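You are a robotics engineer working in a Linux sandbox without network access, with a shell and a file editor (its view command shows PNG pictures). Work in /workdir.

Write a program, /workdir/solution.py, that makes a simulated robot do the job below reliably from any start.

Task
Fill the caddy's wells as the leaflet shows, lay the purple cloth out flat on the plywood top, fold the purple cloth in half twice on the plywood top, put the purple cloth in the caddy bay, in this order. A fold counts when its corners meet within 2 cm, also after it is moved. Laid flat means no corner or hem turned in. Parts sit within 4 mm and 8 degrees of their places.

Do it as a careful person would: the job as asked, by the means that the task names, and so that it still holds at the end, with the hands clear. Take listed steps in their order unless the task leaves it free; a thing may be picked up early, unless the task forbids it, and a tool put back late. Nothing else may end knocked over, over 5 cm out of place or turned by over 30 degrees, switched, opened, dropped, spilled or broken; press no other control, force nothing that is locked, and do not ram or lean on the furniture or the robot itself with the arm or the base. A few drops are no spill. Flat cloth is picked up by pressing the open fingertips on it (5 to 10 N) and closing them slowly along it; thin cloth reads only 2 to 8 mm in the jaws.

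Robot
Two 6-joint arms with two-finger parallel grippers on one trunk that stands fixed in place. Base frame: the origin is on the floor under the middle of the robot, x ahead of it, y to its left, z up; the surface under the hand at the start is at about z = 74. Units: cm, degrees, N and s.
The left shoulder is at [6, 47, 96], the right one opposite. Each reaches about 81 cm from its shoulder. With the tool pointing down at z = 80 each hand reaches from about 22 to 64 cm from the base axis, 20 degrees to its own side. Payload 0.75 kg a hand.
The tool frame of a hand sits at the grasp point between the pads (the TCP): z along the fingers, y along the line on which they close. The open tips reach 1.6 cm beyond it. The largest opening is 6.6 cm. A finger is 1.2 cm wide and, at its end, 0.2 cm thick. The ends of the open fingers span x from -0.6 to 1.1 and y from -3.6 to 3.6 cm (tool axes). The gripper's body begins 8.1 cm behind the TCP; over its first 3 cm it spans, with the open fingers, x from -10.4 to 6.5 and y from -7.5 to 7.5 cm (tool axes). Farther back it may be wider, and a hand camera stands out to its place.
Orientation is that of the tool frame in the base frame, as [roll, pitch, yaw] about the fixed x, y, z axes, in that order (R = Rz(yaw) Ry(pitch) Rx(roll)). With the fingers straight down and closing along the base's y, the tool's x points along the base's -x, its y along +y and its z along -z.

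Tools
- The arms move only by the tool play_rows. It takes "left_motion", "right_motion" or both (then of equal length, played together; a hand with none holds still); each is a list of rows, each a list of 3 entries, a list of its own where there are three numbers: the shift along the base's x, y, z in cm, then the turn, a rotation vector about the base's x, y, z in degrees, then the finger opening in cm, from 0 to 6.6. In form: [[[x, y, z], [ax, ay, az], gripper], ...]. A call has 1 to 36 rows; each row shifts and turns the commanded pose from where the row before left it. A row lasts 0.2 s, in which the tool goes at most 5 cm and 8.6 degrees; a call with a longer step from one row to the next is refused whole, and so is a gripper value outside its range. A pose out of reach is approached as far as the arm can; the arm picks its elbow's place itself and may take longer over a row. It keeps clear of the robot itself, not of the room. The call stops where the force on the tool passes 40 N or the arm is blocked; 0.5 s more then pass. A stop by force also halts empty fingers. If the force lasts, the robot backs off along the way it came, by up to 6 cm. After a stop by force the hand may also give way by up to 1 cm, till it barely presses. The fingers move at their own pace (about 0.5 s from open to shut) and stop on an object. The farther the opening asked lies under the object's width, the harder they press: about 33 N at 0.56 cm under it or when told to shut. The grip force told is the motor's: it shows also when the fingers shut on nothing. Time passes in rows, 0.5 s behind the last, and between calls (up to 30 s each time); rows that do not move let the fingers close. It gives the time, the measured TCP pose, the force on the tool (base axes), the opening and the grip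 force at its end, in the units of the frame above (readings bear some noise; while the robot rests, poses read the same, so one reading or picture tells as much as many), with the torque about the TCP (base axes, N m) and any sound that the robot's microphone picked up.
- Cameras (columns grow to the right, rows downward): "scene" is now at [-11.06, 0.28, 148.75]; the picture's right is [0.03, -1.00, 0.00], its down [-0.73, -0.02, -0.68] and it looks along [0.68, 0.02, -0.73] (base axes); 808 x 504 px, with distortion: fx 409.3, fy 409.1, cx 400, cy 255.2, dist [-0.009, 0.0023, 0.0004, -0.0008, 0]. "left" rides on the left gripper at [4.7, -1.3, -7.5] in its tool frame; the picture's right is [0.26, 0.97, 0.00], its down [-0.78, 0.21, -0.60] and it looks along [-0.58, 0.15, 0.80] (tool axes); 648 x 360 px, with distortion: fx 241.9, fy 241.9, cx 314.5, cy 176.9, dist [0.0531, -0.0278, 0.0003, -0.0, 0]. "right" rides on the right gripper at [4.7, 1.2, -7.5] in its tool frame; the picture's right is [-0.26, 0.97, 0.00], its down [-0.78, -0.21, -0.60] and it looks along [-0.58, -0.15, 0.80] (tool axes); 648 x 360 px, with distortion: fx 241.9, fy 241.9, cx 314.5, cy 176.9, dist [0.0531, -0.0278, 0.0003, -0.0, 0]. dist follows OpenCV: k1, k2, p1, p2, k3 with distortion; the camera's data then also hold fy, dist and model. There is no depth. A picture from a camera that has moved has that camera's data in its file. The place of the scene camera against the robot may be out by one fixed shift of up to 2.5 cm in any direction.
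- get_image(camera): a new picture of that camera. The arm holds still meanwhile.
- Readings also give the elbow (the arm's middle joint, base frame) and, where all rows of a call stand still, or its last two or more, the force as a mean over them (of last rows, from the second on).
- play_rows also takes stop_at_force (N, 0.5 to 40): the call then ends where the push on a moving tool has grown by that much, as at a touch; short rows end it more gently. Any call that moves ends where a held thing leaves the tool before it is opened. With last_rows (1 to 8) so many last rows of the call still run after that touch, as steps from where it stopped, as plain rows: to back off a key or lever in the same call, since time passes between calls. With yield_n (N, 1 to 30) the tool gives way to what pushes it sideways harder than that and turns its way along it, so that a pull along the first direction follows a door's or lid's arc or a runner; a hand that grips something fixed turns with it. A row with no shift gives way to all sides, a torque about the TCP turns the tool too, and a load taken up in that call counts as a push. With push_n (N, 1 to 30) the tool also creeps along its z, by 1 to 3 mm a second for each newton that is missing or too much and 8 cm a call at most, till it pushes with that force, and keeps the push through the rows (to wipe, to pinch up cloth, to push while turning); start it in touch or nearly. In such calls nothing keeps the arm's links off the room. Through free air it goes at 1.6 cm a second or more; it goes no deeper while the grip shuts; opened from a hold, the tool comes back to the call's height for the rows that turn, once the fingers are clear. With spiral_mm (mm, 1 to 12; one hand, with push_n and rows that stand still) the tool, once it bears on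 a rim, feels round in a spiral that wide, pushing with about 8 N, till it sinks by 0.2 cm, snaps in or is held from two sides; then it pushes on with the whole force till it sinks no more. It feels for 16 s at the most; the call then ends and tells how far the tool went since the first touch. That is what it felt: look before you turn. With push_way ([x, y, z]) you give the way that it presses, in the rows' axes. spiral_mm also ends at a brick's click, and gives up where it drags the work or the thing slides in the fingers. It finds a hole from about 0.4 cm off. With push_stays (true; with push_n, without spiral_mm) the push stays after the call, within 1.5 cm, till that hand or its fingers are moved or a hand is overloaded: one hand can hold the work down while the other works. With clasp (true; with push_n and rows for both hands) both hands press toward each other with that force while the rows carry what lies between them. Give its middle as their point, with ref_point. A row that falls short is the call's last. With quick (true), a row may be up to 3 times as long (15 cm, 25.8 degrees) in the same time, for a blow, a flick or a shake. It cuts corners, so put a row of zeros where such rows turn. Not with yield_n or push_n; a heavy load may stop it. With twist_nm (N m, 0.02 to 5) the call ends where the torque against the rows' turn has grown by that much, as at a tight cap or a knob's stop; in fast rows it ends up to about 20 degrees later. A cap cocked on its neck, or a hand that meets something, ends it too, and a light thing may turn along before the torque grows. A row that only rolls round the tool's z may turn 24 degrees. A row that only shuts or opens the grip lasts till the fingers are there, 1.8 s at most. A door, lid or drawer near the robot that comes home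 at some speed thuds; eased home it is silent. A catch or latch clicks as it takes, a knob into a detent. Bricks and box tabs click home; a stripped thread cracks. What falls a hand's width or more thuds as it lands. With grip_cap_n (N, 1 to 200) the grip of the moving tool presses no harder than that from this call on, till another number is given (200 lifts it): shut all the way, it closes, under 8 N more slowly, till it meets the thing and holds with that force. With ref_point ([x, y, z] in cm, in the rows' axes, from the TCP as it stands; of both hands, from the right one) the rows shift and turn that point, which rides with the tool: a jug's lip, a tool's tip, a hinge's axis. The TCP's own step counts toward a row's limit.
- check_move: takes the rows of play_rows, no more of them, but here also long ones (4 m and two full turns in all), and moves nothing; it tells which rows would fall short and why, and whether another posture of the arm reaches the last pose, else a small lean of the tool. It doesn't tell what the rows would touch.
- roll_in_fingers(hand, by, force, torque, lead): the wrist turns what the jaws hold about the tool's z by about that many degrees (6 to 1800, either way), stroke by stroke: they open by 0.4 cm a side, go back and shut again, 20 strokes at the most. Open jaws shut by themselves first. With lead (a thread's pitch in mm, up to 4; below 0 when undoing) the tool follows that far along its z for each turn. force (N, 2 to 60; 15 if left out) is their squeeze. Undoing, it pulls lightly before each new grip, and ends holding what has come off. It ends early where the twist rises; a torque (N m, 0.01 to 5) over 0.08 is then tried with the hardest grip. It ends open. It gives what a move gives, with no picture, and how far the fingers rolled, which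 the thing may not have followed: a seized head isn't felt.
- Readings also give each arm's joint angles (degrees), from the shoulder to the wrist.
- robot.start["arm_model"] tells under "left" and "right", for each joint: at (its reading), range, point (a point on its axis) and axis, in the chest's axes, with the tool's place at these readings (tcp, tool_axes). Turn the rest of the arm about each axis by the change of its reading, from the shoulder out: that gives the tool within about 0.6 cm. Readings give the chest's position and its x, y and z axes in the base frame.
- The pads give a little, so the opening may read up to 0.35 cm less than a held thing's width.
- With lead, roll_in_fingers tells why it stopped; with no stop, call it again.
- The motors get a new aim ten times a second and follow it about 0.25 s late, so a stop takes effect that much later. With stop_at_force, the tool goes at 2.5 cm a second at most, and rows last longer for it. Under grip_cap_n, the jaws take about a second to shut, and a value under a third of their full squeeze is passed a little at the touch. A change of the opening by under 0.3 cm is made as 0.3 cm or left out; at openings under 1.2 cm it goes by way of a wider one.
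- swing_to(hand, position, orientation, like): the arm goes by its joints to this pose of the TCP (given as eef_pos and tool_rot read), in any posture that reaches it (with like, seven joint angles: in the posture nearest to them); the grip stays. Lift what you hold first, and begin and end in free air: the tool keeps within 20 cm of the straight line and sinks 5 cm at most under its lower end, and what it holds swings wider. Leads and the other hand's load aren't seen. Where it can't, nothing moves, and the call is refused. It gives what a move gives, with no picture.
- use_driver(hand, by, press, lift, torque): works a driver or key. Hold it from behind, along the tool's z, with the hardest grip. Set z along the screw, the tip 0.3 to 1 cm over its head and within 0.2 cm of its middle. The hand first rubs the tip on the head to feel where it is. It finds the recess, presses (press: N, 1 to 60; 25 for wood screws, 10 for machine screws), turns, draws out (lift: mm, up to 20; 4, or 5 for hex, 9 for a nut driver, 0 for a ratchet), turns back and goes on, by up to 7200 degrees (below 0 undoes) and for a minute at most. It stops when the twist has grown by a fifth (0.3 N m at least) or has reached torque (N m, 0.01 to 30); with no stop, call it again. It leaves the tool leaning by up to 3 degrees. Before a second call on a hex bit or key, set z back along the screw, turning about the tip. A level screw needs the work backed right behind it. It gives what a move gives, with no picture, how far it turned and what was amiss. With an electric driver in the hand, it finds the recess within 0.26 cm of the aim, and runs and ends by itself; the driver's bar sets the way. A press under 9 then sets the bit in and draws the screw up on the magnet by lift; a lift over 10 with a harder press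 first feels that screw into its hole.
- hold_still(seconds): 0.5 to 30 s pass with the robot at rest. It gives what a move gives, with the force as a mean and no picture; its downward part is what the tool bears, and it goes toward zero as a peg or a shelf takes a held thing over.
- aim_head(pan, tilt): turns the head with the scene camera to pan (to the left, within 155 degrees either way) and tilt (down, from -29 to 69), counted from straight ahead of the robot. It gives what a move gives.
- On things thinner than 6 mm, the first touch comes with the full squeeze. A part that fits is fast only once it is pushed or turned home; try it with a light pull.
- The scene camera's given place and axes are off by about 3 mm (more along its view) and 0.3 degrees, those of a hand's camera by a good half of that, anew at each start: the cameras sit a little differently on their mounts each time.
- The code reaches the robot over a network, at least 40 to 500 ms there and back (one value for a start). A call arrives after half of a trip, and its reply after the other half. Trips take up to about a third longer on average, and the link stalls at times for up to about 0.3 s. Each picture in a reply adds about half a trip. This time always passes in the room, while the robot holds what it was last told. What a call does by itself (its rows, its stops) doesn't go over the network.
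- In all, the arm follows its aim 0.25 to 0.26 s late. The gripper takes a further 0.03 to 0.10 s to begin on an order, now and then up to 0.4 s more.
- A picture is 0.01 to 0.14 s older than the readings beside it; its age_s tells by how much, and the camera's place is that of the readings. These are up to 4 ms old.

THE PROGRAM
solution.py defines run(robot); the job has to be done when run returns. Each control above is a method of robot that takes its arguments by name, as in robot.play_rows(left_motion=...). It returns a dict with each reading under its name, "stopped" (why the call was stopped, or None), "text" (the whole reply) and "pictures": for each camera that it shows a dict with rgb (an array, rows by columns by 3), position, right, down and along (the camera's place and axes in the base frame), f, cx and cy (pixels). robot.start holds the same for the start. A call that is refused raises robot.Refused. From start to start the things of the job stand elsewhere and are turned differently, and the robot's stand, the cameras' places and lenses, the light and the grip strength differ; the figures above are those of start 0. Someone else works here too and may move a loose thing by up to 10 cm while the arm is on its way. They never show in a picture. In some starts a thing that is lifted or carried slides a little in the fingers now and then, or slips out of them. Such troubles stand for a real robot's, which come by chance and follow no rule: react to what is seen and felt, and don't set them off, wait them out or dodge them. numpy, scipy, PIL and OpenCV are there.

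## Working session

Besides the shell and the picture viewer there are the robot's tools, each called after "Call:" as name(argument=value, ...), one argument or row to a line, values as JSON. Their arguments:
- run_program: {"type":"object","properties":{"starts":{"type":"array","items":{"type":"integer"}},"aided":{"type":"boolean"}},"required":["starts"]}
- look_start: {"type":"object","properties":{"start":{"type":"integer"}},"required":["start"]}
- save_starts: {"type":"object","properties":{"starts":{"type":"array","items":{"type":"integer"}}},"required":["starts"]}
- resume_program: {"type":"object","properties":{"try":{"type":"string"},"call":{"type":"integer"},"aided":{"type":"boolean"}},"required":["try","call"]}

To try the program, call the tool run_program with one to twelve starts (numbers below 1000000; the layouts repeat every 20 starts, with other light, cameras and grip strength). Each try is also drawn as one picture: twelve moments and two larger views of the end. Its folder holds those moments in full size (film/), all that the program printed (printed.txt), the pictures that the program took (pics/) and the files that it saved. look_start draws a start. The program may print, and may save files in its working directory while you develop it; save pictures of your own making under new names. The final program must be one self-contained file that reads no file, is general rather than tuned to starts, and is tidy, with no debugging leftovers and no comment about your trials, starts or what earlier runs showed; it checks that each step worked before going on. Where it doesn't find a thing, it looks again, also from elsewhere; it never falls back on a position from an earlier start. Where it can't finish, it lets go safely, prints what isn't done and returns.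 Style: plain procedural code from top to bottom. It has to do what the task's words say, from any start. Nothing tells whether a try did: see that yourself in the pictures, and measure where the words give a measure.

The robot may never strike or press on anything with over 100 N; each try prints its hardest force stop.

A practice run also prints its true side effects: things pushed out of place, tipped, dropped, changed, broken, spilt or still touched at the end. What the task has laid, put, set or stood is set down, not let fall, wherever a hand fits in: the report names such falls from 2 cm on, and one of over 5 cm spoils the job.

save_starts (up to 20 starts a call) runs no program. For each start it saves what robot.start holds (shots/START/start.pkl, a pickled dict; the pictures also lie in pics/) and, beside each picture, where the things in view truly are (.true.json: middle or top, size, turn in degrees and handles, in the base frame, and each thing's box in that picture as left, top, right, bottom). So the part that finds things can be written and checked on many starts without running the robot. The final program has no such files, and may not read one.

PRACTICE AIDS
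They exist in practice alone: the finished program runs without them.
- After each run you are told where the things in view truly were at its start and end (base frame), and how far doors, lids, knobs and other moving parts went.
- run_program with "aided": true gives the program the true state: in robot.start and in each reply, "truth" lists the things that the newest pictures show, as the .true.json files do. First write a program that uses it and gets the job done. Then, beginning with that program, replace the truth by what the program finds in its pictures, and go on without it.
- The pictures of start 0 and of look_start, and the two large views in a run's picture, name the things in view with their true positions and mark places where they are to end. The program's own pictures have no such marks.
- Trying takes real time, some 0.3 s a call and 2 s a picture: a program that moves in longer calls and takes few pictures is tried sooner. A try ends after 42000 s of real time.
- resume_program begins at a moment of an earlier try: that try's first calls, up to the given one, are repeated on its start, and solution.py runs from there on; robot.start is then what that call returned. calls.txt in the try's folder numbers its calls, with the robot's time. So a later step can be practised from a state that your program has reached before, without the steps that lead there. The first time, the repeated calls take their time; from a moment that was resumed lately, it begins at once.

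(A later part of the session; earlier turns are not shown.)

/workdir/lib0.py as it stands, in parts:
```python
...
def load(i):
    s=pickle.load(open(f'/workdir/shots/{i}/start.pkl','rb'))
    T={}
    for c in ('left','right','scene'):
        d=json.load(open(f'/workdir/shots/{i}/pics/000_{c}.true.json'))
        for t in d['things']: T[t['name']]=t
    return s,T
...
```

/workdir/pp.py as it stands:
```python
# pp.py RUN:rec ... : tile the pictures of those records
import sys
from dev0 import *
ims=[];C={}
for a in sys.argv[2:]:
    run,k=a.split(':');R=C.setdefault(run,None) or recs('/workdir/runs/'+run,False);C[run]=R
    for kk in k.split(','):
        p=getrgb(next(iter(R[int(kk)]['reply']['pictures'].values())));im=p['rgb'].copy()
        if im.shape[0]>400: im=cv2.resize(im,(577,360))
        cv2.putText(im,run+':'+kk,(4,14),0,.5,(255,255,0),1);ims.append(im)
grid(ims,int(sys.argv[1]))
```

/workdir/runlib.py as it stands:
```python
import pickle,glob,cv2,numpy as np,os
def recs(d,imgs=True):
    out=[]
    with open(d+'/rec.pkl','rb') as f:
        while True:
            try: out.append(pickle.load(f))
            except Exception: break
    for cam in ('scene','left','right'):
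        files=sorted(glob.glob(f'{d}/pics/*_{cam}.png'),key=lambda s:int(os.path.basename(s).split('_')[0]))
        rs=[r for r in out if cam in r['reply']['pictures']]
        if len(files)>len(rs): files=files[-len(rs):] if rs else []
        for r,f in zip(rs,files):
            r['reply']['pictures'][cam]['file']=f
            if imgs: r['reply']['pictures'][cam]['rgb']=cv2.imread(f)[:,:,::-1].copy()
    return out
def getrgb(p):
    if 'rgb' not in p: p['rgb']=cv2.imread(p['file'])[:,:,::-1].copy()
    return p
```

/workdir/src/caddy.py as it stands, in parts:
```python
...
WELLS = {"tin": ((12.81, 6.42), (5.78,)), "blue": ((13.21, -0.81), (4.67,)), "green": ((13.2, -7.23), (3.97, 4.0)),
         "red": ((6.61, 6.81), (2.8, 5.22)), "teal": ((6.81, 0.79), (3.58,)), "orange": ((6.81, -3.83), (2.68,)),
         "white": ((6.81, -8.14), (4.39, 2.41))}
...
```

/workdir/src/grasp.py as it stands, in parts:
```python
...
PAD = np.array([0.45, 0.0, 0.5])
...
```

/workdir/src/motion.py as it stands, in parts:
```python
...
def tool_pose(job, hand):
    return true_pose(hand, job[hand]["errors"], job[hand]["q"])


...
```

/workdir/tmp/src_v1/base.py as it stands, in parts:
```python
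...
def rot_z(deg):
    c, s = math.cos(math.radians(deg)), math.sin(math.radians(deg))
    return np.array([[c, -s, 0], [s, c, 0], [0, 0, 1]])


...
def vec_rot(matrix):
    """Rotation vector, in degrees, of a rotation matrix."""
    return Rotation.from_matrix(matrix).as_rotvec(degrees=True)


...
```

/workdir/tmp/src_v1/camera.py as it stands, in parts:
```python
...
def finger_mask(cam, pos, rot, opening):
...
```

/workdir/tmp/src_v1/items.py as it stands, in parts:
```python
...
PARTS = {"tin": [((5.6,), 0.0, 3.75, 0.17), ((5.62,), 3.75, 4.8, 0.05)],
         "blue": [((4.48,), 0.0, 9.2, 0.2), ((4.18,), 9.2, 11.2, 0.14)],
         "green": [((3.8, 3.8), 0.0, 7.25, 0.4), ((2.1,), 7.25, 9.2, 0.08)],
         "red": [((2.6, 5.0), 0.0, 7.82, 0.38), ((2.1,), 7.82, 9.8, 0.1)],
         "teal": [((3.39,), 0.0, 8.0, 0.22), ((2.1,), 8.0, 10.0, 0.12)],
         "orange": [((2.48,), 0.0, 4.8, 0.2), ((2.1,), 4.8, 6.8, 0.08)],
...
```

View /workdir/tmp/a.png

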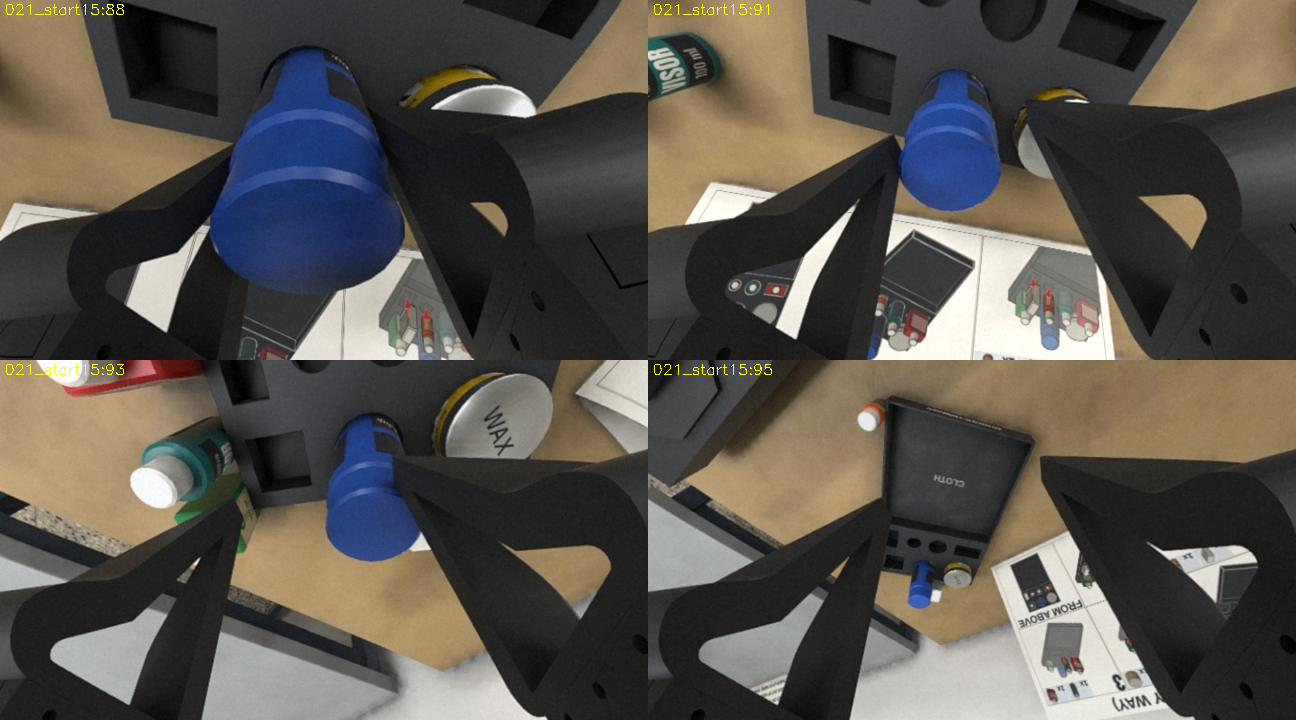

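```bash
cd /workdir && python3 pp.py 2 023_start7:338,250 023_start28:735 023_start2:947
```

```text
(no output)
```

View /workdir/tmp/a.png

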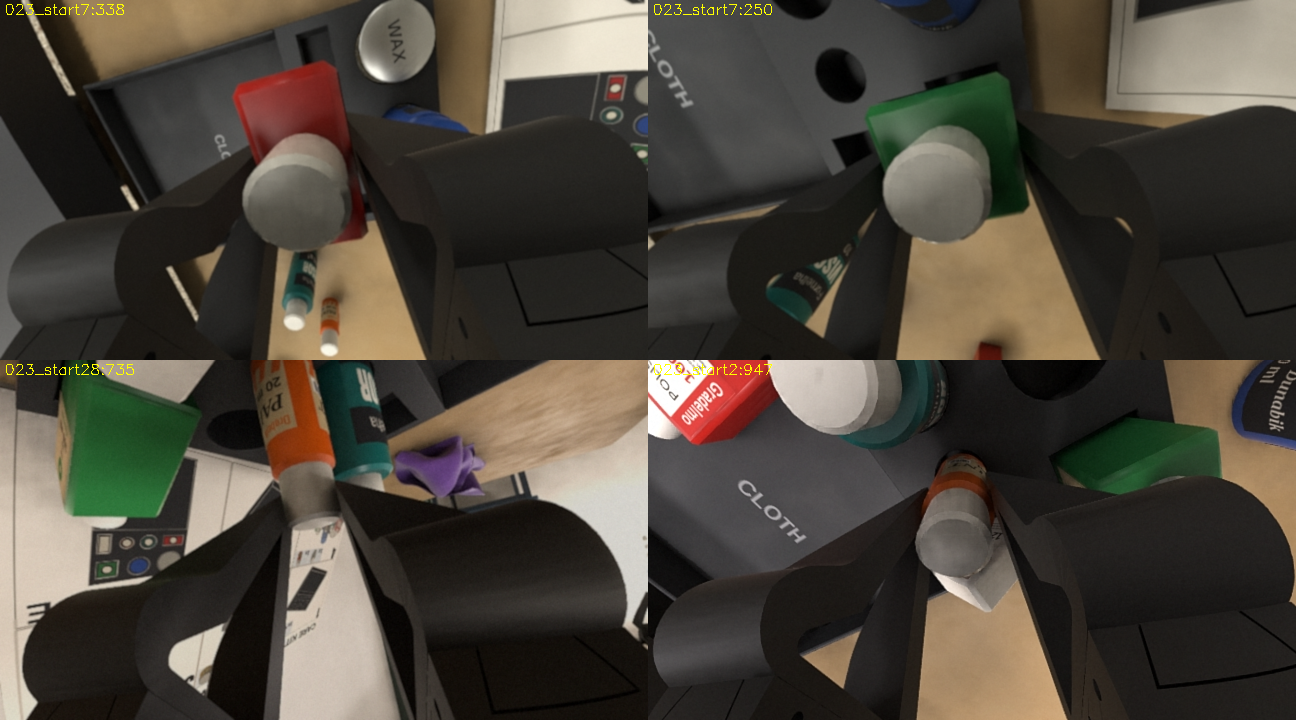

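```bash
cd /workdir && sleep 420; cat tmp/c1.log tmp/c2.log; ls -la tmp/capt_*; tail -qn1 /tmp/rp023*/log.txt | cut -c1-100
```

```text
-rw-r--r-- 1 agent agent 4017458 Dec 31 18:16 tmp/capt_023_start11.pkl
-rw-r--r-- 1 agent agent 3746246 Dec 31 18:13 tmp/capt_023_start4.pkl
-rw-r--r-- 1 agent agent 3765565 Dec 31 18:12 tmp/capt_023_start7.pkl
-rw-r--r-- 1 agent agent 3194363 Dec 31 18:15 tmp/capt_023_start9.pkl
[1100 1570 168] END set() [([0.1, -0.04, -0.0], 0, 0, 'caddy', [45.3, -5.7], -89.0), ([-0.0, -16.12,
[847 1246 123] search orange 1.0 True 0.85 [53.85, -8.0, 75.24]
[1014 1735 215] END set() [([-1.02, -25.32, -0.4], 0, 0, 'caddy', [38.5, -9.8], -97.0), ([1.95, 2.07
[1021 1796 176] survey {'red': ([0.88, -0.18, -0.4], 90, -8), 'orange': ([0.13, -0.28, 0.0], 0, 0), 
[1011 1521 170] END {'orange'} [([-0.02, 0.1, -0.0], 0, 0, 'caddy', [36.2, -3.8], -91.0), ([-0.09, 0
[952 1637 162] END set() [([0.09, 0.08, -0.0], 0, 0, 'caddy', [46.2, -4.9], -90.0), ([0.19, 0.11, 0.
```

```bash
cd /workdir && cat > t29.py <<'E'
# offline: load and well estimates at the entry against the truth
from dev0 import *
import glob
NAMES={'tin': 'wax tin', 'blue': 'pocket lube can', 'green': 'tyre sealant bottle', 'red': 'chrome polish bottle', 'teal': 'visor spray bottle', 'orange': 'touch-up paint bottle', 'white': 'spare bulb case'}
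def part_error(*a): return None
def well_error(*a): return None
def cam_of(c):
    cam=dict(c['cam'],rgb=cv2.imread(c['file'])[:,:,::-1].copy());j=c['job']
    pos,rot=tool_pose(j,'right');cam['hidden']=finger_mask(cam,pos,rot,j['right']['opening']);return cam
def true_rel(c,name):
    t,k=c['truth'][NAMES[name]],c['truth']['care kit caddy']
    return np.array(t['centre'])-k['centre']-rot_z(k['yaw']+90)@[*WELLS[name][0],PARTS[name][-1][2]/2-1.1],t['tilt'],k['yaw']
def episodes():
    E=[]
    for f in sorted(glob.glob('tmp/capt_023*.pkl')):
        C=pickle.load(open(f,'rb'));cur=None;seen=set()
        for i,c in enumerate(C):
            if c['fn']=='measure_load':
                if c['args'][1]>0.2: cur=[c];cur_first=c['args'][0][0] not in seen;E.append((cur,cur_first))
                elif cur is not None: cur.append(c)
            if c['fn']=='is_seated': seen.add(c['args'][0])
    return [(e,first) for e,first in E if len(e)>1 and true_rel(e[1],e[0]['args'][0][0])[0][2]>2.7 and np.hypot(*true_rel(e[1],e[0]['args'][0][0])[0][:2])<1.2]
if __name__=='__main__':
  E=episodes();print(len(E),sum(f for e,f in E))
  for e,first in E:
    if not first: continue
    l0=e[0]['args'][0];name=l0[0];j=e[1]['job'];pos,rot=tool_pose(j,'right')
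    tilt=math.degrees(math.atan2(-l0[2][0,2],-l0[2][2,2]))
    s='%s %4d %-6s tilt %3.0f h %.1f |'%(e[0]['run'][9:],e[0]['k'],name,tilt,(PAD-l0[1])@l0[2][:,2])
    for c in e[:3]:
        r=c['result'];s+=' dx %5.2f dy %5.2f dz %5.2f ry %5.1f (true t%d) |'%(*(r[1]-l0[1]),vec_rot(r[2]@l0[2].T)[1],c['truth'][NAMES[name]]['tilt'])
    print(s)
E
python3 t29.py
```

```text
108 40
11   29 tin    tilt  53 h 4.2 | dx -0.02 dy  0.05 dz  0.12 ry  -1.2 (true t1) | dx  0.23 dy  0.08 dz  0.01 ry   0.6 (true t1) | dx  0.24 dy  0.09 dz -0.01 ry   0.7 (true t2) |
11  211 green  tilt  32 h 4.6 | dx -0.11 dy  0.04 dz  0.07 ry   1.5 (true t1) | dx -0.01 dy  0.06 dz  0.00 ry   2.4 (true t2) | dx -0.00 dy  0.06 dz -0.03 ry   2.6 (true t2) |
11  477 teal   tilt  24 h 5.3 | dx -0.17 dy -0.00 dz  0.14 ry  -1.8 (true t0) | dx -0.17 dy -0.00 dz  0.14 ry  -1.9 (true t2) | dx -0.17 dy -0.00 dz  0.14 ry  -1.9 (true t2) |
11  708 white  tilt   8 h 4.0 | dx  0.21 dy  0.06 dz  0.06 ry   0.7 (true t0) | dx  0.24 dy  0.11 dz  0.01 ry   0.7 (true t1) | dx  0.25 dy  0.13 dz  0.00 ry   0.6 (true t1) |
11  911 orange tilt  16 h 6.1 | dx  0.06 dy  0.00 dz -0.23 ry   0.3 (true t1) | dx  0.05 dy  0.00 dz -0.13 ry  -0.2 (true t1) | dx  0.05 dy  0.01 dz -0.09 ry  -0.1 (true t2) |
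39   29 tin    tilt  46 h 4.4 | dx -0.21 dy -0.09 dz  0.07 ry   0.2 (true t1) | dx -0.21 dy -0.10 dz  0.08 ry   0.2 (true t0) | dx -0.21 dy -0.10 dz  0.09 ry   0.2 (true t0) |
39  331 green  tilt  32 h 4.4 | dx -0.17 dy  0.00 dz  0.03 ry  -2.1 (true t0) | dx -0.15 dy -0.07 dz  0.54 ry  -5.0 (true t2) | dx -0.13 dy -0.09 dz  0.05 ry  -0.9 (true t6) |
39  537 teal   tilt  24 h 5.2 | dx  0.02 dy -0.13 dz -0.08 ry  -0.2 (true t1) | dx  0.02 dy -0.15 dz  0.02 ry   0.7 (true t0) | dx  0.03 dy -0.16 dz  0.05 ry   1.1 (true t1) |
39  637 white  tilt   8 h 3.9 | dx -0.09 dy -0.07 dz -0.04 ry  -1.5 (true t0) | dx -0.10 dy -0.09 dz -0.02 ry  -1.5 (true t1) | dx -0.10 dy -0.10 dz -0.08 ry  -1.1 (true t1) |
39  790 orange tilt  32 h 6.3 | dx -0.14 dy -0.04 dz -0.34 ry  -1.8 (true t0) | dx -0.12 dy -0.03 dz -0.40 ry  -1.9 (true t2) | dx -0.12 dy -0.03 dz -0.42 ry  -2.0 (true t2) |
4  114 blue   tilt  32 h 6.4 | dx  0.14 dy  0.11 dz -0.02 ry   0.1 (true t0) | dx  0.46 dy  0.18 dz  0.43 ry  -0.6 (true t1) | dx  0.69 dy  0.20 dz  0.47 ry   1.4 (true t1) |
4  269 green  tilt  -0 h 4.4 | dx -0.66 dy  0.01 dz -0.08 ry  -4.8 (true t0) | dx -0.67 dy  0.01 dz -0.07 ry  -4.9 (true t5) | dx -0.67 dy  0.01 dz -0.07 ry  -4.9 (true t5) |
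4  348 green  tilt  -0 h 4.4 | dx -0.08 dy -0.05 dz  0.46 ry   1.7 (true t0) | dx -0.11 dy -0.06 dz  0.59 ry   1.5 (true t2) | dx -0.09 dy -0.06 dz  0.53 ry   1.9 (true t2) |
4  406 red    tilt   8 h 5.0 | dx  0.05 dy  0.05 dz  0.40 ry   0.0 (true t1) | dx  0.06 dy  0.08 dz  0.41 ry  -0.1 (true t1) | dx  0.06 dy  0.09 dz  0.38 ry  -0.1 (true t1) |
4  587 teal   tilt  -0 h 5.0 | dx  0.08 dy  0.11 dz -0.13 ry   0.1 (true t0) | dx  0.08 dy  0.12 dz -0.14 ry   0.0 (true t0) | dx  0.08 dy  0.13 dz -0.14 ry  -0.0 (true t0) |
4  751 white  tilt  -0 h 4.1 | dx -1.28 dy  0.01 dz  0.03 ry -15.5 (true t2) | dx -1.28 dy  0.01 dz  0.03 ry -15.5 (true t13) | dx -1.28 dy  0.01 dz  0.03 ry -15.5 (true t14) |
4  810 white  tilt  -0 h 4.0 | dx -0.02 dy  0.01 dz  0.02 ry   0.5 (true t1) | dx -0.02 dy  0.01 dz  0.02 ry   0.5 (true t1) | dx -0.02 dy  0.01 dz  0.01 ry   0.5 (true t1) |
4  890 orange tilt   8 h 3.9 | dx  0.12 dy  0.04 dz  0.14 ry   1.0 (true t1) | dx  0.17 dy  0.08 dz  0.07 ry   1.3 (true t1) | dx  0.19 dy  0.11 dz  0.00 ry   1.0 (true t1) |
5   27 tin    tilt  24 h 4.3 | dx -0.15 dy  0.03 dz -0.04 ry   0.0 (true t1) | dx -0.14 dy  0.03 dz -0.05 ry   0.1 (true t0) | dx -0.14 dy  0.03 dz -0.04 ry   0.1 (true t0) |
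5  161 blue   tilt   8 h 6.2 | dx -0.04 dy  0.07 dz -0.09 ry  -0.1 (true t0) | dx -0.03 dy  0.08 dz -0.09 ry  -0.1 (true t1) | dx -0.03 dy  0.08 dz -0.09 ry  -0.1 (true t0) |
5  347 green  tilt  24 h 4.2 | dx  0.07 dy  0.02 dz  0.03 ry   0.6 (true t0) | dx  0.04 dy  0.03 dz  0.05 ry   0.7 (true t1) | dx  0.05 dy  0.03 dz  0.05 ry   0.8 (true t1) |
5  532 red    tilt -16 h 5.0 | dx  0.64 dy  0.01 dz  0.42 ry   5.8 (true t1) | dx  0.65 dy  0.03 dz  0.39 ry   5.8 (true t6) | dx  0.66 dy  0.06 dz  0.37 ry   5.9 (true t6) |
5  701 teal   tilt  -0 h 5.1 | dx -0.24 dy -0.04 dz -0.08 ry  -2.0 (true t1) | dx -0.00 dy  0.03 dz -0.05 ry  -0.1 (true t2) | dx  0.00 dy  0.05 dz -0.08 ry  -0.3 (true t0) |
5  994 white  tilt  -0 h 4.1 | dx -0.03 dy  0.03 dz -0.05 ry  -0.1 (true t0) | dx -0.03 dy  0.04 dz -0.05 ry  -0.1 (true t0) | dx -0.01 dy  0.04 dz -0.07 ry   0.0 (true t1) |
5 1185 orange tilt  -0 h 4.1 | dx  0.02 dy  0.00 dz -0.07 ry   0.6 (true t0) | dx  0.02 dy  0.00 dz -0.07 ry   0.5 (true t1) | dx  0.02 dy  0.01 dz -0.07 ry   0.6 (true t0) |
7   32 tin    tilt  39 h 4.1 | dx -0.01 dy -0.02 dz  0.01 ry  -0.1 (true t0) | dx -0.02 dy -0.02 dz -0.01 ry  -0.2 (true t0) | dx -0.02 dy -0.02 dz -0.01 ry  -0.1 (true t0) |
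7  113 blue   tilt  16 h 6.4 | dx  0.04 dy -0.07 dz -0.12 ry   0.0 (true t0) | dx  0.05 dy -0.06 dz -0.12 ry   0.0 (true t0) | dx  0.05 dy -0.05 dz -0.12 ry   0.1 (true t0) |
7  241 green  tilt -16 h 4.4 | dx  0.08 dy -0.01 dz  0.04 ry   0.9 (true t1) | dx  0.26 dy  0.01 dz  0.09 ry   2.2 (true t1) | dx  0.39 dy  0.09 dz  0.17 ry   3.5 (true t2) |
7  338 red    tilt -16 h 5.0 | dx  0.45 dy  0.03 dz  0.16 ry   4.6 (true t1) | dx  0.47 dy  0.04 dz  0.17 ry   4.7 (true t5) | dx  0.46 dy  0.07 dz  0.18 ry   4.6 (true t4) |
7  409 red    tilt -16 h 5.0 | dx -0.29 dy  0.09 dz -0.13 ry  -2.0 (true t1) | dx  0.64 dy  0.10 dz -0.01 ry   5.3 (true t3) | dx  0.64 dy  0.12 dz  0.00 ry   5.3 (true t6) |
7  472 red    tilt -16 h 4.9 | dx  0.84 dy  0.00 dz  0.38 ry   7.1 (true t2) | dx  0.84 dy  0.00 dz  0.39 ry   7.1 (true t7) | dx  0.86 dy  0.00 dz  0.39 ry   7.2 (true t7) |
7  616 teal   tilt   8 h 5.1 | dx  0.15 dy -0.08 dz -0.05 ry   0.6 (true t1) | dx  0.14 dy -0.09 dz -0.05 ry   0.6 (true t0) | dx  0.14 dy -0.09 dz -0.10 ry   0.3 (true t1) |
7  781 white  tilt  24 h 4.7 | dx -0.15 dy -0.06 dz -0.40 ry  -1.5 (true t0) | dx -0.16 dy -0.07 dz -0.40 ry  -1.6 (true t1) | dx -0.17 dy -0.07 dz -0.39 ry  -1.7 (true t1) |
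7  898 orange tilt  -0 h 4.0 | dx  0.00 dy  0.00 dz  0.00 ry   0.0 (true t1) | dx  0.00 dy  0.00 dz  0.00 ry   0.0 (true t1) | dx  0.54 dy  0.04 dz -0.11 ry   6.5 (true t1) |
7  957 orange tilt  -0 h 4.2 | dx  0.00 dy  0.00 dz  0.00 ry   0.0 (true t1) | dx  0.00 dy  0.00 dz  0.00 ry   0.0 (true t1) | dx  0.00 dy  0.00 dz  0.00 ry   0.0 (true t1) |
9   43 tin    tilt  46 h 4.2 | dx -0.05 dy  0.05 dz -0.05 ry  -0.6 (true t0) | dx -0.05 dy  0.05 dz -0.06 ry  -0.6 (true t1) | dx -0.04 dy  0.05 dz -0.07 ry  -0.5 (true t1) |
9  134 blue   tilt  39 h 6.5 | dx  0.14 dy  0.06 dz  0.08 ry   0.3 (true t0) | dx  0.16 dy  0.07 dz  0.07 ry   0.3 (true t1) | dx  0.11 dy  0.08 dz  0.11 ry  -0.3 (true t1) |
9  438 teal   tilt  24 h 5.1 | dx  0.15 dy  0.03 dz -0.00 ry  -0.0 (true t1) | dx  0.16 dy  0.03 dz  0.06 ry   0.6 (true t0) | dx  0.16 dy  0.03 dz  0.07 ry   0.8 (true t1) |
9  548 white  tilt   8 h 4.1 | dx  0.16 dy  0.05 dz  0.01 ry   2.7 (true t1) | dx  0.06 dy  0.06 dz  0.28 ry  -1.0 (true t2) | dx  0.06 dy  0.06 dz  0.27 ry  -1.2 (true t1) |
9  805 orange tilt -16 h 4.1 | dx  0.08 dy  0.01 dz -0.15 ry   0.9 (true t0) | dx  0.09 dy  0.00 dz -0.19 ry   0.7 (true t1) | dx  0.09 dy -0.01 dz -0.21 ry   0.6 (true t1) |
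```

```bash
cd /workdir; ls; ls src; wc -l src/*.py; cat mk.sh; cat exp_i1.py; ls tmp/capt_023*
```

```text
__pycache__
capt.py
cv.py
dev0.py
exp_c1.py
exp_c2.py
exp_c3.py
exp_c4.py
exp_c5.py
exp_cal.py
exp_common.py
exp_common2.py
exp_common3.py
exp_common4.py
exp_common5.py
exp_f1.py
exp_f2.py
exp_f3.py
exp_f4.py
exp_f5.py
exp_f6.py
exp_f7.py
exp_f8.py
exp_fine.py
exp_i1.py
exp_m1.py
fake.py
fake2.py
fake3.py
fv.py
jobat.py
lib0.py
mk.sh
mkres.py
mont.py
pics
pp.py
pv.py
runlib.py
runs
sc.py
shots
sm.py
solution.py
src
start0
t1.py
t10.py
t11.py
t12.py
t13.py
t14.py
t15.py
t16.py
t17.py
t18.py
t19.py
t2.py
t20.py
t21.py
t22.py
t23.py
t24.py
t25.py
t26.py
t27.py
t28.py
t29.py
t3.py
t4.py
t5.py
t6.py
t7.py
t8.py
t9.py
tcal.py
tmp
tv.py
txt.py
ORDER
base.py
caddy.py
calib.py
camera.py
clothsee.py
colours.py
dev.py
fill.py
grasp.py
items.py
motion.py
partsee.py
room.py
  188 src/base.py
  159 src/caddy.py
   76 src/calib.py
  139 src/camera.py
  100 src/clothsee.py
   47 src/colours.py
   69 src/dev.py
  325 src/fill.py
  101 src/grasp.py
  119 src/items.py
  283 src/motion.py
  187 src/partsee.py
  140 src/room.py
 1933 total
#!/bin/sh
# mk.sh exp.py : dev build
cd /workdir
cat $(for m in $(cat src/ORDER); do echo src/$m.py; done) src/dev.py "$@" > solution.py && python3 -m py_compile solution.py && wc -l solution.py


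def run(robot):
    robot = _Spy(robot)
    job = new_job(robot)
    move_together(job, {h: [(PARK[h], tool_rot(0))] for h in HANDS}, step=4.8, turn=8)
    find_caddy(job)
    if robot.truth: _shift(job)
    calibrate(job, 'right')
    fill_wells(job)
    park(job, 'right')
    scene_look(job)
    note('END', job['seated'], [well_error(job, n) for n in PARTS])
tmp/capt_023_start11.pkl
tmp/capt_023_start37.pkl
tmp/capt_023_start39.pkl
tmp/capt_023_start4.pkl
tmp/capt_023_start5.pkl
tmp/capt_023_start7.pkl
tmp/capt_023_start9.pkl
```

```bash
cd /workdir; cat src/fill.py
```

```text
# -------------------------------------------------------- filling the wells

LEAFLET_STEPS = (("tin", "blue", "green"), ("red", "teal"), ("white", "orange"))
SURVEY_VIEWS = (((30.0, -22.0, 106.0), -20), ((30.0, -55.0, 106.0), 25))
PART_GRIP, WELL_DEPTH = 25, CADDY_HEIGHT - BAY_FLOOR


def survey(job):
    """Look over the top with the right hand and the head, and find the caddy and all parts that are not seated."""
    cams = []
    for pos, azimuth in SURVEY_VIEWS:
        cross_to(job, "right", (np.array(pos), tool_rot(azimuth, 4)), FULL_OPEN, rest=1)
        cams.append(hand_look(job, "right"))
    cams.append(scene_look(job))
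    track_caddy(job, cams[-1])
    search_parts(job, cams, [name for name in PARTS if name not in job["seated"]])
    for name, pose in list(job["loose"].items()):
        if np.linalg.norm((pose[0] - well_pose(job, name)[0])[:2]) < 2.5 and not check_well(job, name):
            job["loose"][name] = pose
    note("survey", {name: part_error(job, name, *pose) for name, pose in job["loose"].items()})  # DEV


def with_parts_hidden(job, cam, caddy, load=None):
    """The camera with what the parts cover marked as hidden, if the caddy stands there."""
    hidden = cam["hidden"].copy() if "hidden" in cam else np.zeros(cam["rgb"].shape[:2], np.uint8)
    held = {load[0]: load_pose(job, load)} if load else {}
    for name, pose in (part_poses(dict(job, caddy=caddy)) | held).items():
        blot_part(hidden, cam, name, *pose, 4 if "hand" in cam else 1)
    return dict(cam, hidden=hidden)


def track_caddy(job, cam):
    """Follow the caddy in a scene picture, wherever it has been pushed to. Gives whether it was seen."""
    def fit_from(caddy):
        return fit_caddy(with_parts_hidden(job, cam, caddy), caddy, [1e-3] * 6 + [1, 1, 3], (3, 2, 2))

    _, caddy, _, count, share = fit_from(job["caddy"])
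    if share < 0.7 or count < 80:
        starts = (job["caddy"], nudged_caddy(cam, job["caddy"], 2.4, 1.3), search_caddy(cam, job["table"]))
        _, caddy, _, count, share = max(map(fit_from, starts), key=lambda fit: fit[3] * fit[4])
    note("track caddy", caddy["pos"] - job["caddy"]["pos"], caddy["yaw"], count, share)
    seen = count >= 80 and share > 0.55
    if seen and (np.linalg.norm(caddy["pos"] - job["caddy"]["pos"]) > 0.5 or abs(caddy["yaw"] - job["caddy"]["yaw"]) > 1.5):
        job["caddy"] = caddy
    return seen


def sight_caddy(job, cam, load=None):
    """Follow the caddy in a hand's picture. Gives the camera as it stands against the caddy, or None if that isn't seen."""
    def fit_from(caddy):
        return fit_caddy(with_parts_hidden(job, cam, caddy, load), caddy, [0.15] * 2 + [0.25] + [0.35] * 3 + [0.4, 0.4, 1.0])

    starts = (job["caddy"], nudged_caddy(with_parts_hidden(job, cam, job["caddy"], load), job["caddy"], 1.4, 2.2))
    fits = [fit_from(start) for start in starts]
    fitted, caddy, _, count, share = fits[int(fits[1][3] * fits[1][4] > 1.15 * fits[0][3] * fits[0][4])]
    note("sight", [(f[3], round(f[4], 2)) for f in fits], "caddy moved", caddy["pos"] - job["caddy"]["pos"], caddy["yaw"], "cam", fitted["pos"] - cam["pos"])
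    if count < 35 or share < 0.55:
        return None
    job["caddy"] = caddy
    return fitted


def in_view(cam, name, pos, rot):
    """Whether most of a part at this pose would show in the picture."""
    corners = pos + np.vstack([piece_corners(piece) for piece in PARTS[name]]) @ rot.T
    return np.mean(visible(cam, project(cam, corners)) & ((corners - cam["pos"]) @ cam["axes"][2] > 4)) > 0.85


def neighbours_in_place(job, cam, name):
    """Check the loose parts round this one against the picture; False if one of them is not where it was."""
    for other, pose in list(job["loose"].items()):
        near = other != name and np.linalg.norm(pose[0] - job["loose"][name][0]) < 16
        if near and in_view(behind_others(job, cam, other, pose[0]), other, *pose):
            found = refine_part(job, cam, other, *pose, 1.2)
            if found is None and colour_shares(colour_classes(cam), cam, other, *pose)[1] < 0.5:
                return False
            job["loose"][other] = found or pose
    return True


def approach_part(job, name):
    """Plan a grasp and bring the open hand just short of it, checking the part's place on the way. Gives the plan."""
    for _ in range(3):
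        plan, before = plan_transfer(job, name), job["loose"][name]
        if plan is None:
            return None
        tool = grasp_pose(before, plan["grasp"])
        hover = hover_distance(job, tool, tool[0][2] - 1.6)
        cross_to(job, "right", backed(tool, hover), FULL_OPEN, rest=1)
        cam = hand_look(job, "right")
        pose = refine_part(job, cam, name, *before, 1.8)
        if pose is None or not neighbours_in_place(job, cam, name):
            return None
        job["loose"][name] = pose
        if np.linalg.norm(pose[0] - before[0]) < 1.0 and np.linalg.norm(vec_rot(pose[1] @ before[1].T)) < 10:
            break
    plan["width"] = grasp_width(name, plan["grasp"][0], plan["grasp"][2])
    opening = min(plan["width"] + 2 * PICK_SLACK, FULL_OPEN)
    tool = grasp_pose(pose, plan["grasp"])
    short = next((d for d in np.arange(1.0, hover, 0.5)
                  if part_distance(name, *pose, backed(tool, d)[0] + tool[1] @ TIP) > 0.8), hover)
    for _ in range(3):
        arrive(job, {"right": backed(tool, short)}, 0.3, 2, grips={"right": opening}, step=3.0)
        pose = refine_part(job, hand_look(job, "right"), name, *pose, 0.7)
        if pose is None:
            withdraw(job, "right", [backed(tool, hover)])
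            return None
        job["loose"][name] = pose
        tool = grasp_pose(pose, plan["grasp"])
        if np.linalg.norm((tool_pose(job, "right")[0] - backed(tool, short)[0]) @ tool[1][:, :2]) < 0.35:
            break
    note("approached", name, part_error(job, name, *pose))  # DEV
    return plan


def take_part(job, name, plan):
    """Close the fingers on the part and lift it. Gives the load: the part's name and its pose in the tool's axes."""
    pose = job["loose"][name]
    tool = grasp_pose(pose, plan["grasp"])
    stopped = move(job, "right", [tool], step=1.3, rest=2)
    pos, rot = tool_pose(job, "right")
    note("at grasp", (pos - tool[0]) @ tool[1], job["right"]["force"])
    if not stopped and np.linalg.norm(pos - tool[0]) > 0.35:
        resync(job, ["right"], 0.7)
        move(job, "right", [tool], rest=2)
        pos, rot = tool_pose(job, "right")
        note("at grasp", (pos - tool[0]) @ tool[1], job["right"]["force"])
    if not stopped and np.linalg.norm(pos - tool[0]) < 0.9:
        set_grip(job, "right", 0.0, 2, grip_cap_n=PART_GRIP)
        note("closed", job["right"]["opening"], plan["width"])
        if -0.6 < job["right"]["opening"] - plan["width"] < 0.35:
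            held = grasp_pose((np.zeros(3), np.eye(3)), plan["grasp"])
            load = (name, -held[1].T @ held[0] + (tool[0] - pos) @ rot * [1, 0, 1], held[1].T)
            del job["loose"][name]
            withdraw(job, "right", [raised(tool, 3), raised(tool, CARRY_HEIGHT)], step=3.0)
            return load
        set_grip(job, "right", min(plan["width"] + 2 * PICK_SLACK, FULL_OPEN))
    withdraw(job, "right", [backed(tool, hover_distance(job, tool, tool[0][2] - 1.6))])
    return None


def carrying_pose(load, pose):
    """The tool's pose at which the load has this pose."""
    rot = pose[1] @ load[2].T
    return pose[0] - rot @ load[1], rot


def load_pose(job, load):
    pos, rot = tool_pose(job, "right")
    return pos + rot @ load[1], rot @ load[2]


def measure_load(job, cam, load, doubt):
    """The load's pose in the fingers as this picture shows it."""
    pos, rot = tool_pose(job, "right")
    own = dict(cam, pos=(cam["pos"] - pos) @ rot, axes=cam["axes"] @ rot)
    pivot = float((PAD - load[1]) @ load[2][:, 2])
    spread = [doubt, 0.03, doubt, 0.4, 15 * doubt, 0.4]
    if part_symmetry(load[0]) and pivot > PARTS[load[0]][0][2]:
        spread[3::2] = 0.4 + 3 * np.abs(load[2][::2, 2])
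    fits = [fit_part(own, *load, spread, (10, 7, 4, 3, 2), pivot)]
    if fits[0][3] < 0.7:
        fits += [fit_part(own, *load, spread, (10, 7, 4, 3, 2), pivot, [*(load[2][:, 2] * slide), 0, turn, 0])
                 for slide in (-0.8, -0.4, 0, 0.4) for turn in (-16, -8, 0, 8, 16)]
    foot, axes, count, share = max(fits, key=lambda fit: fit[3])
    note("load", load[0], foot - load[1], vec_rot(axes @ load[2].T), count, share, part_error(job, load[0], pos + rot @ foot, rot @ axes))
    return (load[0], foot, axes) if count >= 25 and share > 0.5 else load


def still_held(job, plan):
    return abs(job["right"]["opening"] - plan["width"]) < 0.7


def well_in_view(job, cam, load, plan):
    """The pose that the load is to have in its well, as the arm has to aim for it; None if the caddy isn't seen."""
    fitted = sight_caddy(job, cam, load)
    if fitted is None:
        return None
    pos, rot = well_pose(job, load[0])
    turn = cam["axes"].T @ fitted["axes"]
    rim = cam["pos"] + turn @ (pos + WELL_DEPTH * UP - fitted["pos"])
    return rim - WELL_DEPTH * UP, rot_z(heading(turn @ rot[:, 0]) + plan["turn"])


def carry_to(job, load, goal):
    """Carry the load high up to where the camera has goal in view."""
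    above = raised(carrying_pose(load, goal), CARRY_HEIGHT + job["table"] - goal[0][2])
    back = above[1][:, 2] * [1, 1, 0] / above[1][2, 2] * CARRY_HEIGHT
    views = [(above[0] + share * back, above[1]) for share in (1.0, 0.7, 0.4, 0.0)]
    cross_to(job, "right", max(views, key=lambda view: min(0, joint_margin(joints_at(job, "right", *view)))), load=load, rest=2)
    resync(job, ["right"])


def sink(job, pose):
    """Lower the hand to pose. Gives by how much it has stayed above it."""
    lag = tool_pose(job, "right")[0][2] - aimed_pose(job, "right")[0][2]
    move(job, "right", [pose], step=0.7, rest=2)
    return tool_pose(job, "right")[0][2] - pose[0][2] - lag


def insert_part(job, load, plan, goal):
    """Bring the load over its well until the camera shows it in line, and lower it in. Gives whether it is in."""
    def tool_at(height):
        return carrying_pose(load, (goal[0] + at_height(nudges[blocked], height), goal[1]))

    nudges, blocked, looks = ((0, 0), (0, 0), (0.2, 0), (-0.2, 0), (0, 0.2), (0, -0.2), (0, 0)), 0, 0
    way = [tool_at(CARRY_HEIGHT - BAY_FLOOR)]
    while blocked < len(nudges) - 1:
        entry = tool_at(WELL_DEPTH + 0.9)
        move(job, "right", way + [run_up(job, "right", entry, raised(entry, -2))], step=3.0)
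        move(job, "right", [entry], step=1.1, rest=2)
        if not still_held(job, plan):
            break
        cam = hand_look(job, "right")
        resync(job, ["right"])
        load = measure_load(job, cam, load, 0.15)
        goal = well_in_view(job, cam, load, plan) or goal
        way, looks = [], looks + 1
        pos, rot = load_pose(job, load)
        miss, skew = pos - goal[0] - at_height(nudges[blocked], WELL_DEPTH), vec_rot(rot @ goal[1].T)
        note("entry", miss, skew, "true", well_error(job, load[0]))
        turned_off = abs(skew[2]) * (part_symmetry(load[0]) > 0)
        if looks < 5 and (np.linalg.norm(miss[:2]) + 0.04 * turned_off > 0.09 + 0.02 * looks or np.linalg.norm(skew[:2]) > 2):
            continue
        start = aimed_pose(job, "right")
        above = sink(job, raised(start, -miss[2] - 0.8))
        note("in by 0.8?", above, job["right"]["force"], "true", well_error(job, load[0]))
        if above < 0.35 and still_held(job, plan):
            above += sink(job, raised(start, -miss[2] - WELL_DEPTH + 0.1))
            note("down?", above, job["right"]["force"], "true", well_error(job, load[0]))
            if above < 1.2:
                return True
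        way, blocked, looks = [raised(start, 0.8)], blocked + 1, 0
    withdraw(job, "right", [tool_at(CARRY_HEIGHT - BAY_FLOOR)])
    return False


def set_down(job, load, goal):
    """Set the load down on the top or in the bay."""
    tool = carrying_pose(load, goal)
    move(job, "right", [raised(tool, CARRY_HEIGHT + job["table"] - goal[0][2]), raised(tool, 2.0)], step=3.0, rest=2)
    resync(job, ["right"])
    sink(job, raised(carrying_pose(measure_load(job, hand_look(job, "right"), load, 0.15), goal), -0.25))


def release_part(job, plan):
    """Open the fingers a little and draw back along them."""
    set_grip(job, "right", min(plan["width"] + 2 * PLACE_SLACK, FULL_OPEN))
    tool = aimed_pose(job, "right")
    hover = hover_distance(job, tool, tool[0][2] - 1.6)
    withdraw(job, "right", [backed(tool, 0.3 * hover), backed(tool, hover)])


def is_seated(job, cam, name):
    """Whether the picture shows the part upright and down in its well."""
    cam = sight_caddy(job, cam) or cam
    pos, rot = well_pose(job, name)
    cam = behind_others(job, cam, name, pos)
    found, axes, count, share = fit_part(cam, name, pos, rot, [0.3, 0.3, 0.8, 3, 3, 2], (7, 5, 3, 2), 1.5, above=pos[2] + WELL_DEPTH + 0.4)
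    note("seated?", name, found - pos, vec_rot(axes @ rot.T), count, share, "true", well_error(job, name))
    return count >= 20 and share > 0.45 and np.abs(found - pos).max() < 0.7 and axes[2, 2] > math.cos(math.radians(8))


def check_well(job, name):
    """Look at a part's well from close by, and count the part as seated if it is."""
    pos, rot = well_pose(job, name)
    job["loose"].pop(name, None)
    job["seated"].add(name)
    tools = [tool_rot(heading(pos - SHOULDER["right"]) + swing, tilt) for tilt in (25, 35, 45) for swing in (0, -25, 25)]
    views = [viewing_pose(job, "right", pos + 5 * UP, distance, tool) for distance in (21, 24) for tool in tools]
    cross_to(job, "right", max(views, key=lambda view: min(0, joint_margin(joints_at(job, "right", *view)))
                               + min(0, view[0][2] - job["table"] - CARRY_HEIGHT - 2)), FULL_OPEN, rest=1)
    if not is_seated(job, hand_look(job, "right"), name):
        job["seated"].discard(name)
    return name in job["seated"]


def transfer_part(job, name):
    """One go at a part: into its well, or to the bay for a better grasp. False if things were not as expected."""
    plan = approach_part(job, name)
    origin = job["loose"].get(name)
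    load = plan and take_part(job, name, plan)
    if not load:
        return False
    goal = None
    for _ in range(2 if plan["spot"] is None else 0):
        pos, rot = well_pose(job, name)
        carry_to(job, load, (pos, rot @ rot_z(plan["turn"])))
        if not still_held(job, plan):
            break
        cam = hand_look(job, "right")
        load = measure_load(job, cam, load, 0.3)
        goal = well_in_view(job, cam, load, plan)
        if goal or not track_caddy(job, scene_look(job)):
            break
    if goal and insert_part(job, load, plan, goal):
        job["seated"].add(name)
        release_part(job, plan)
        if not is_seated(job, hand_look(job, "right"), name):
            check_well(job, name)
        return name in job["seated"]
    goal = origin if plan["spot"] is None else (plan["spot"], rot_z(plan["turn"]))
    if still_held(job, plan):
        carry_to(job, load, goal)
    if not still_held(job, plan):
        set_grip(job, "right", FULL_OPEN)
        return False
    set_down(job, measure_load(job, hand_look(job, "right"), load, 0.3), goal)
    release_part(job, plan)
    job["loose"][name] = goal
    return True


def fill_wells(job):
    """Put the parts into their wells in the leaflet's order."""
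    survey(job)
    for name in [name for step in LEAFLET_STEPS for name in step]:
        for _ in range(5):
            if name in job["seated"]:
                break
            if name not in job["loose"] or not transfer_part(job, name):
                survey(job)
    return len(job["seated"]) == len(PARTS)
```

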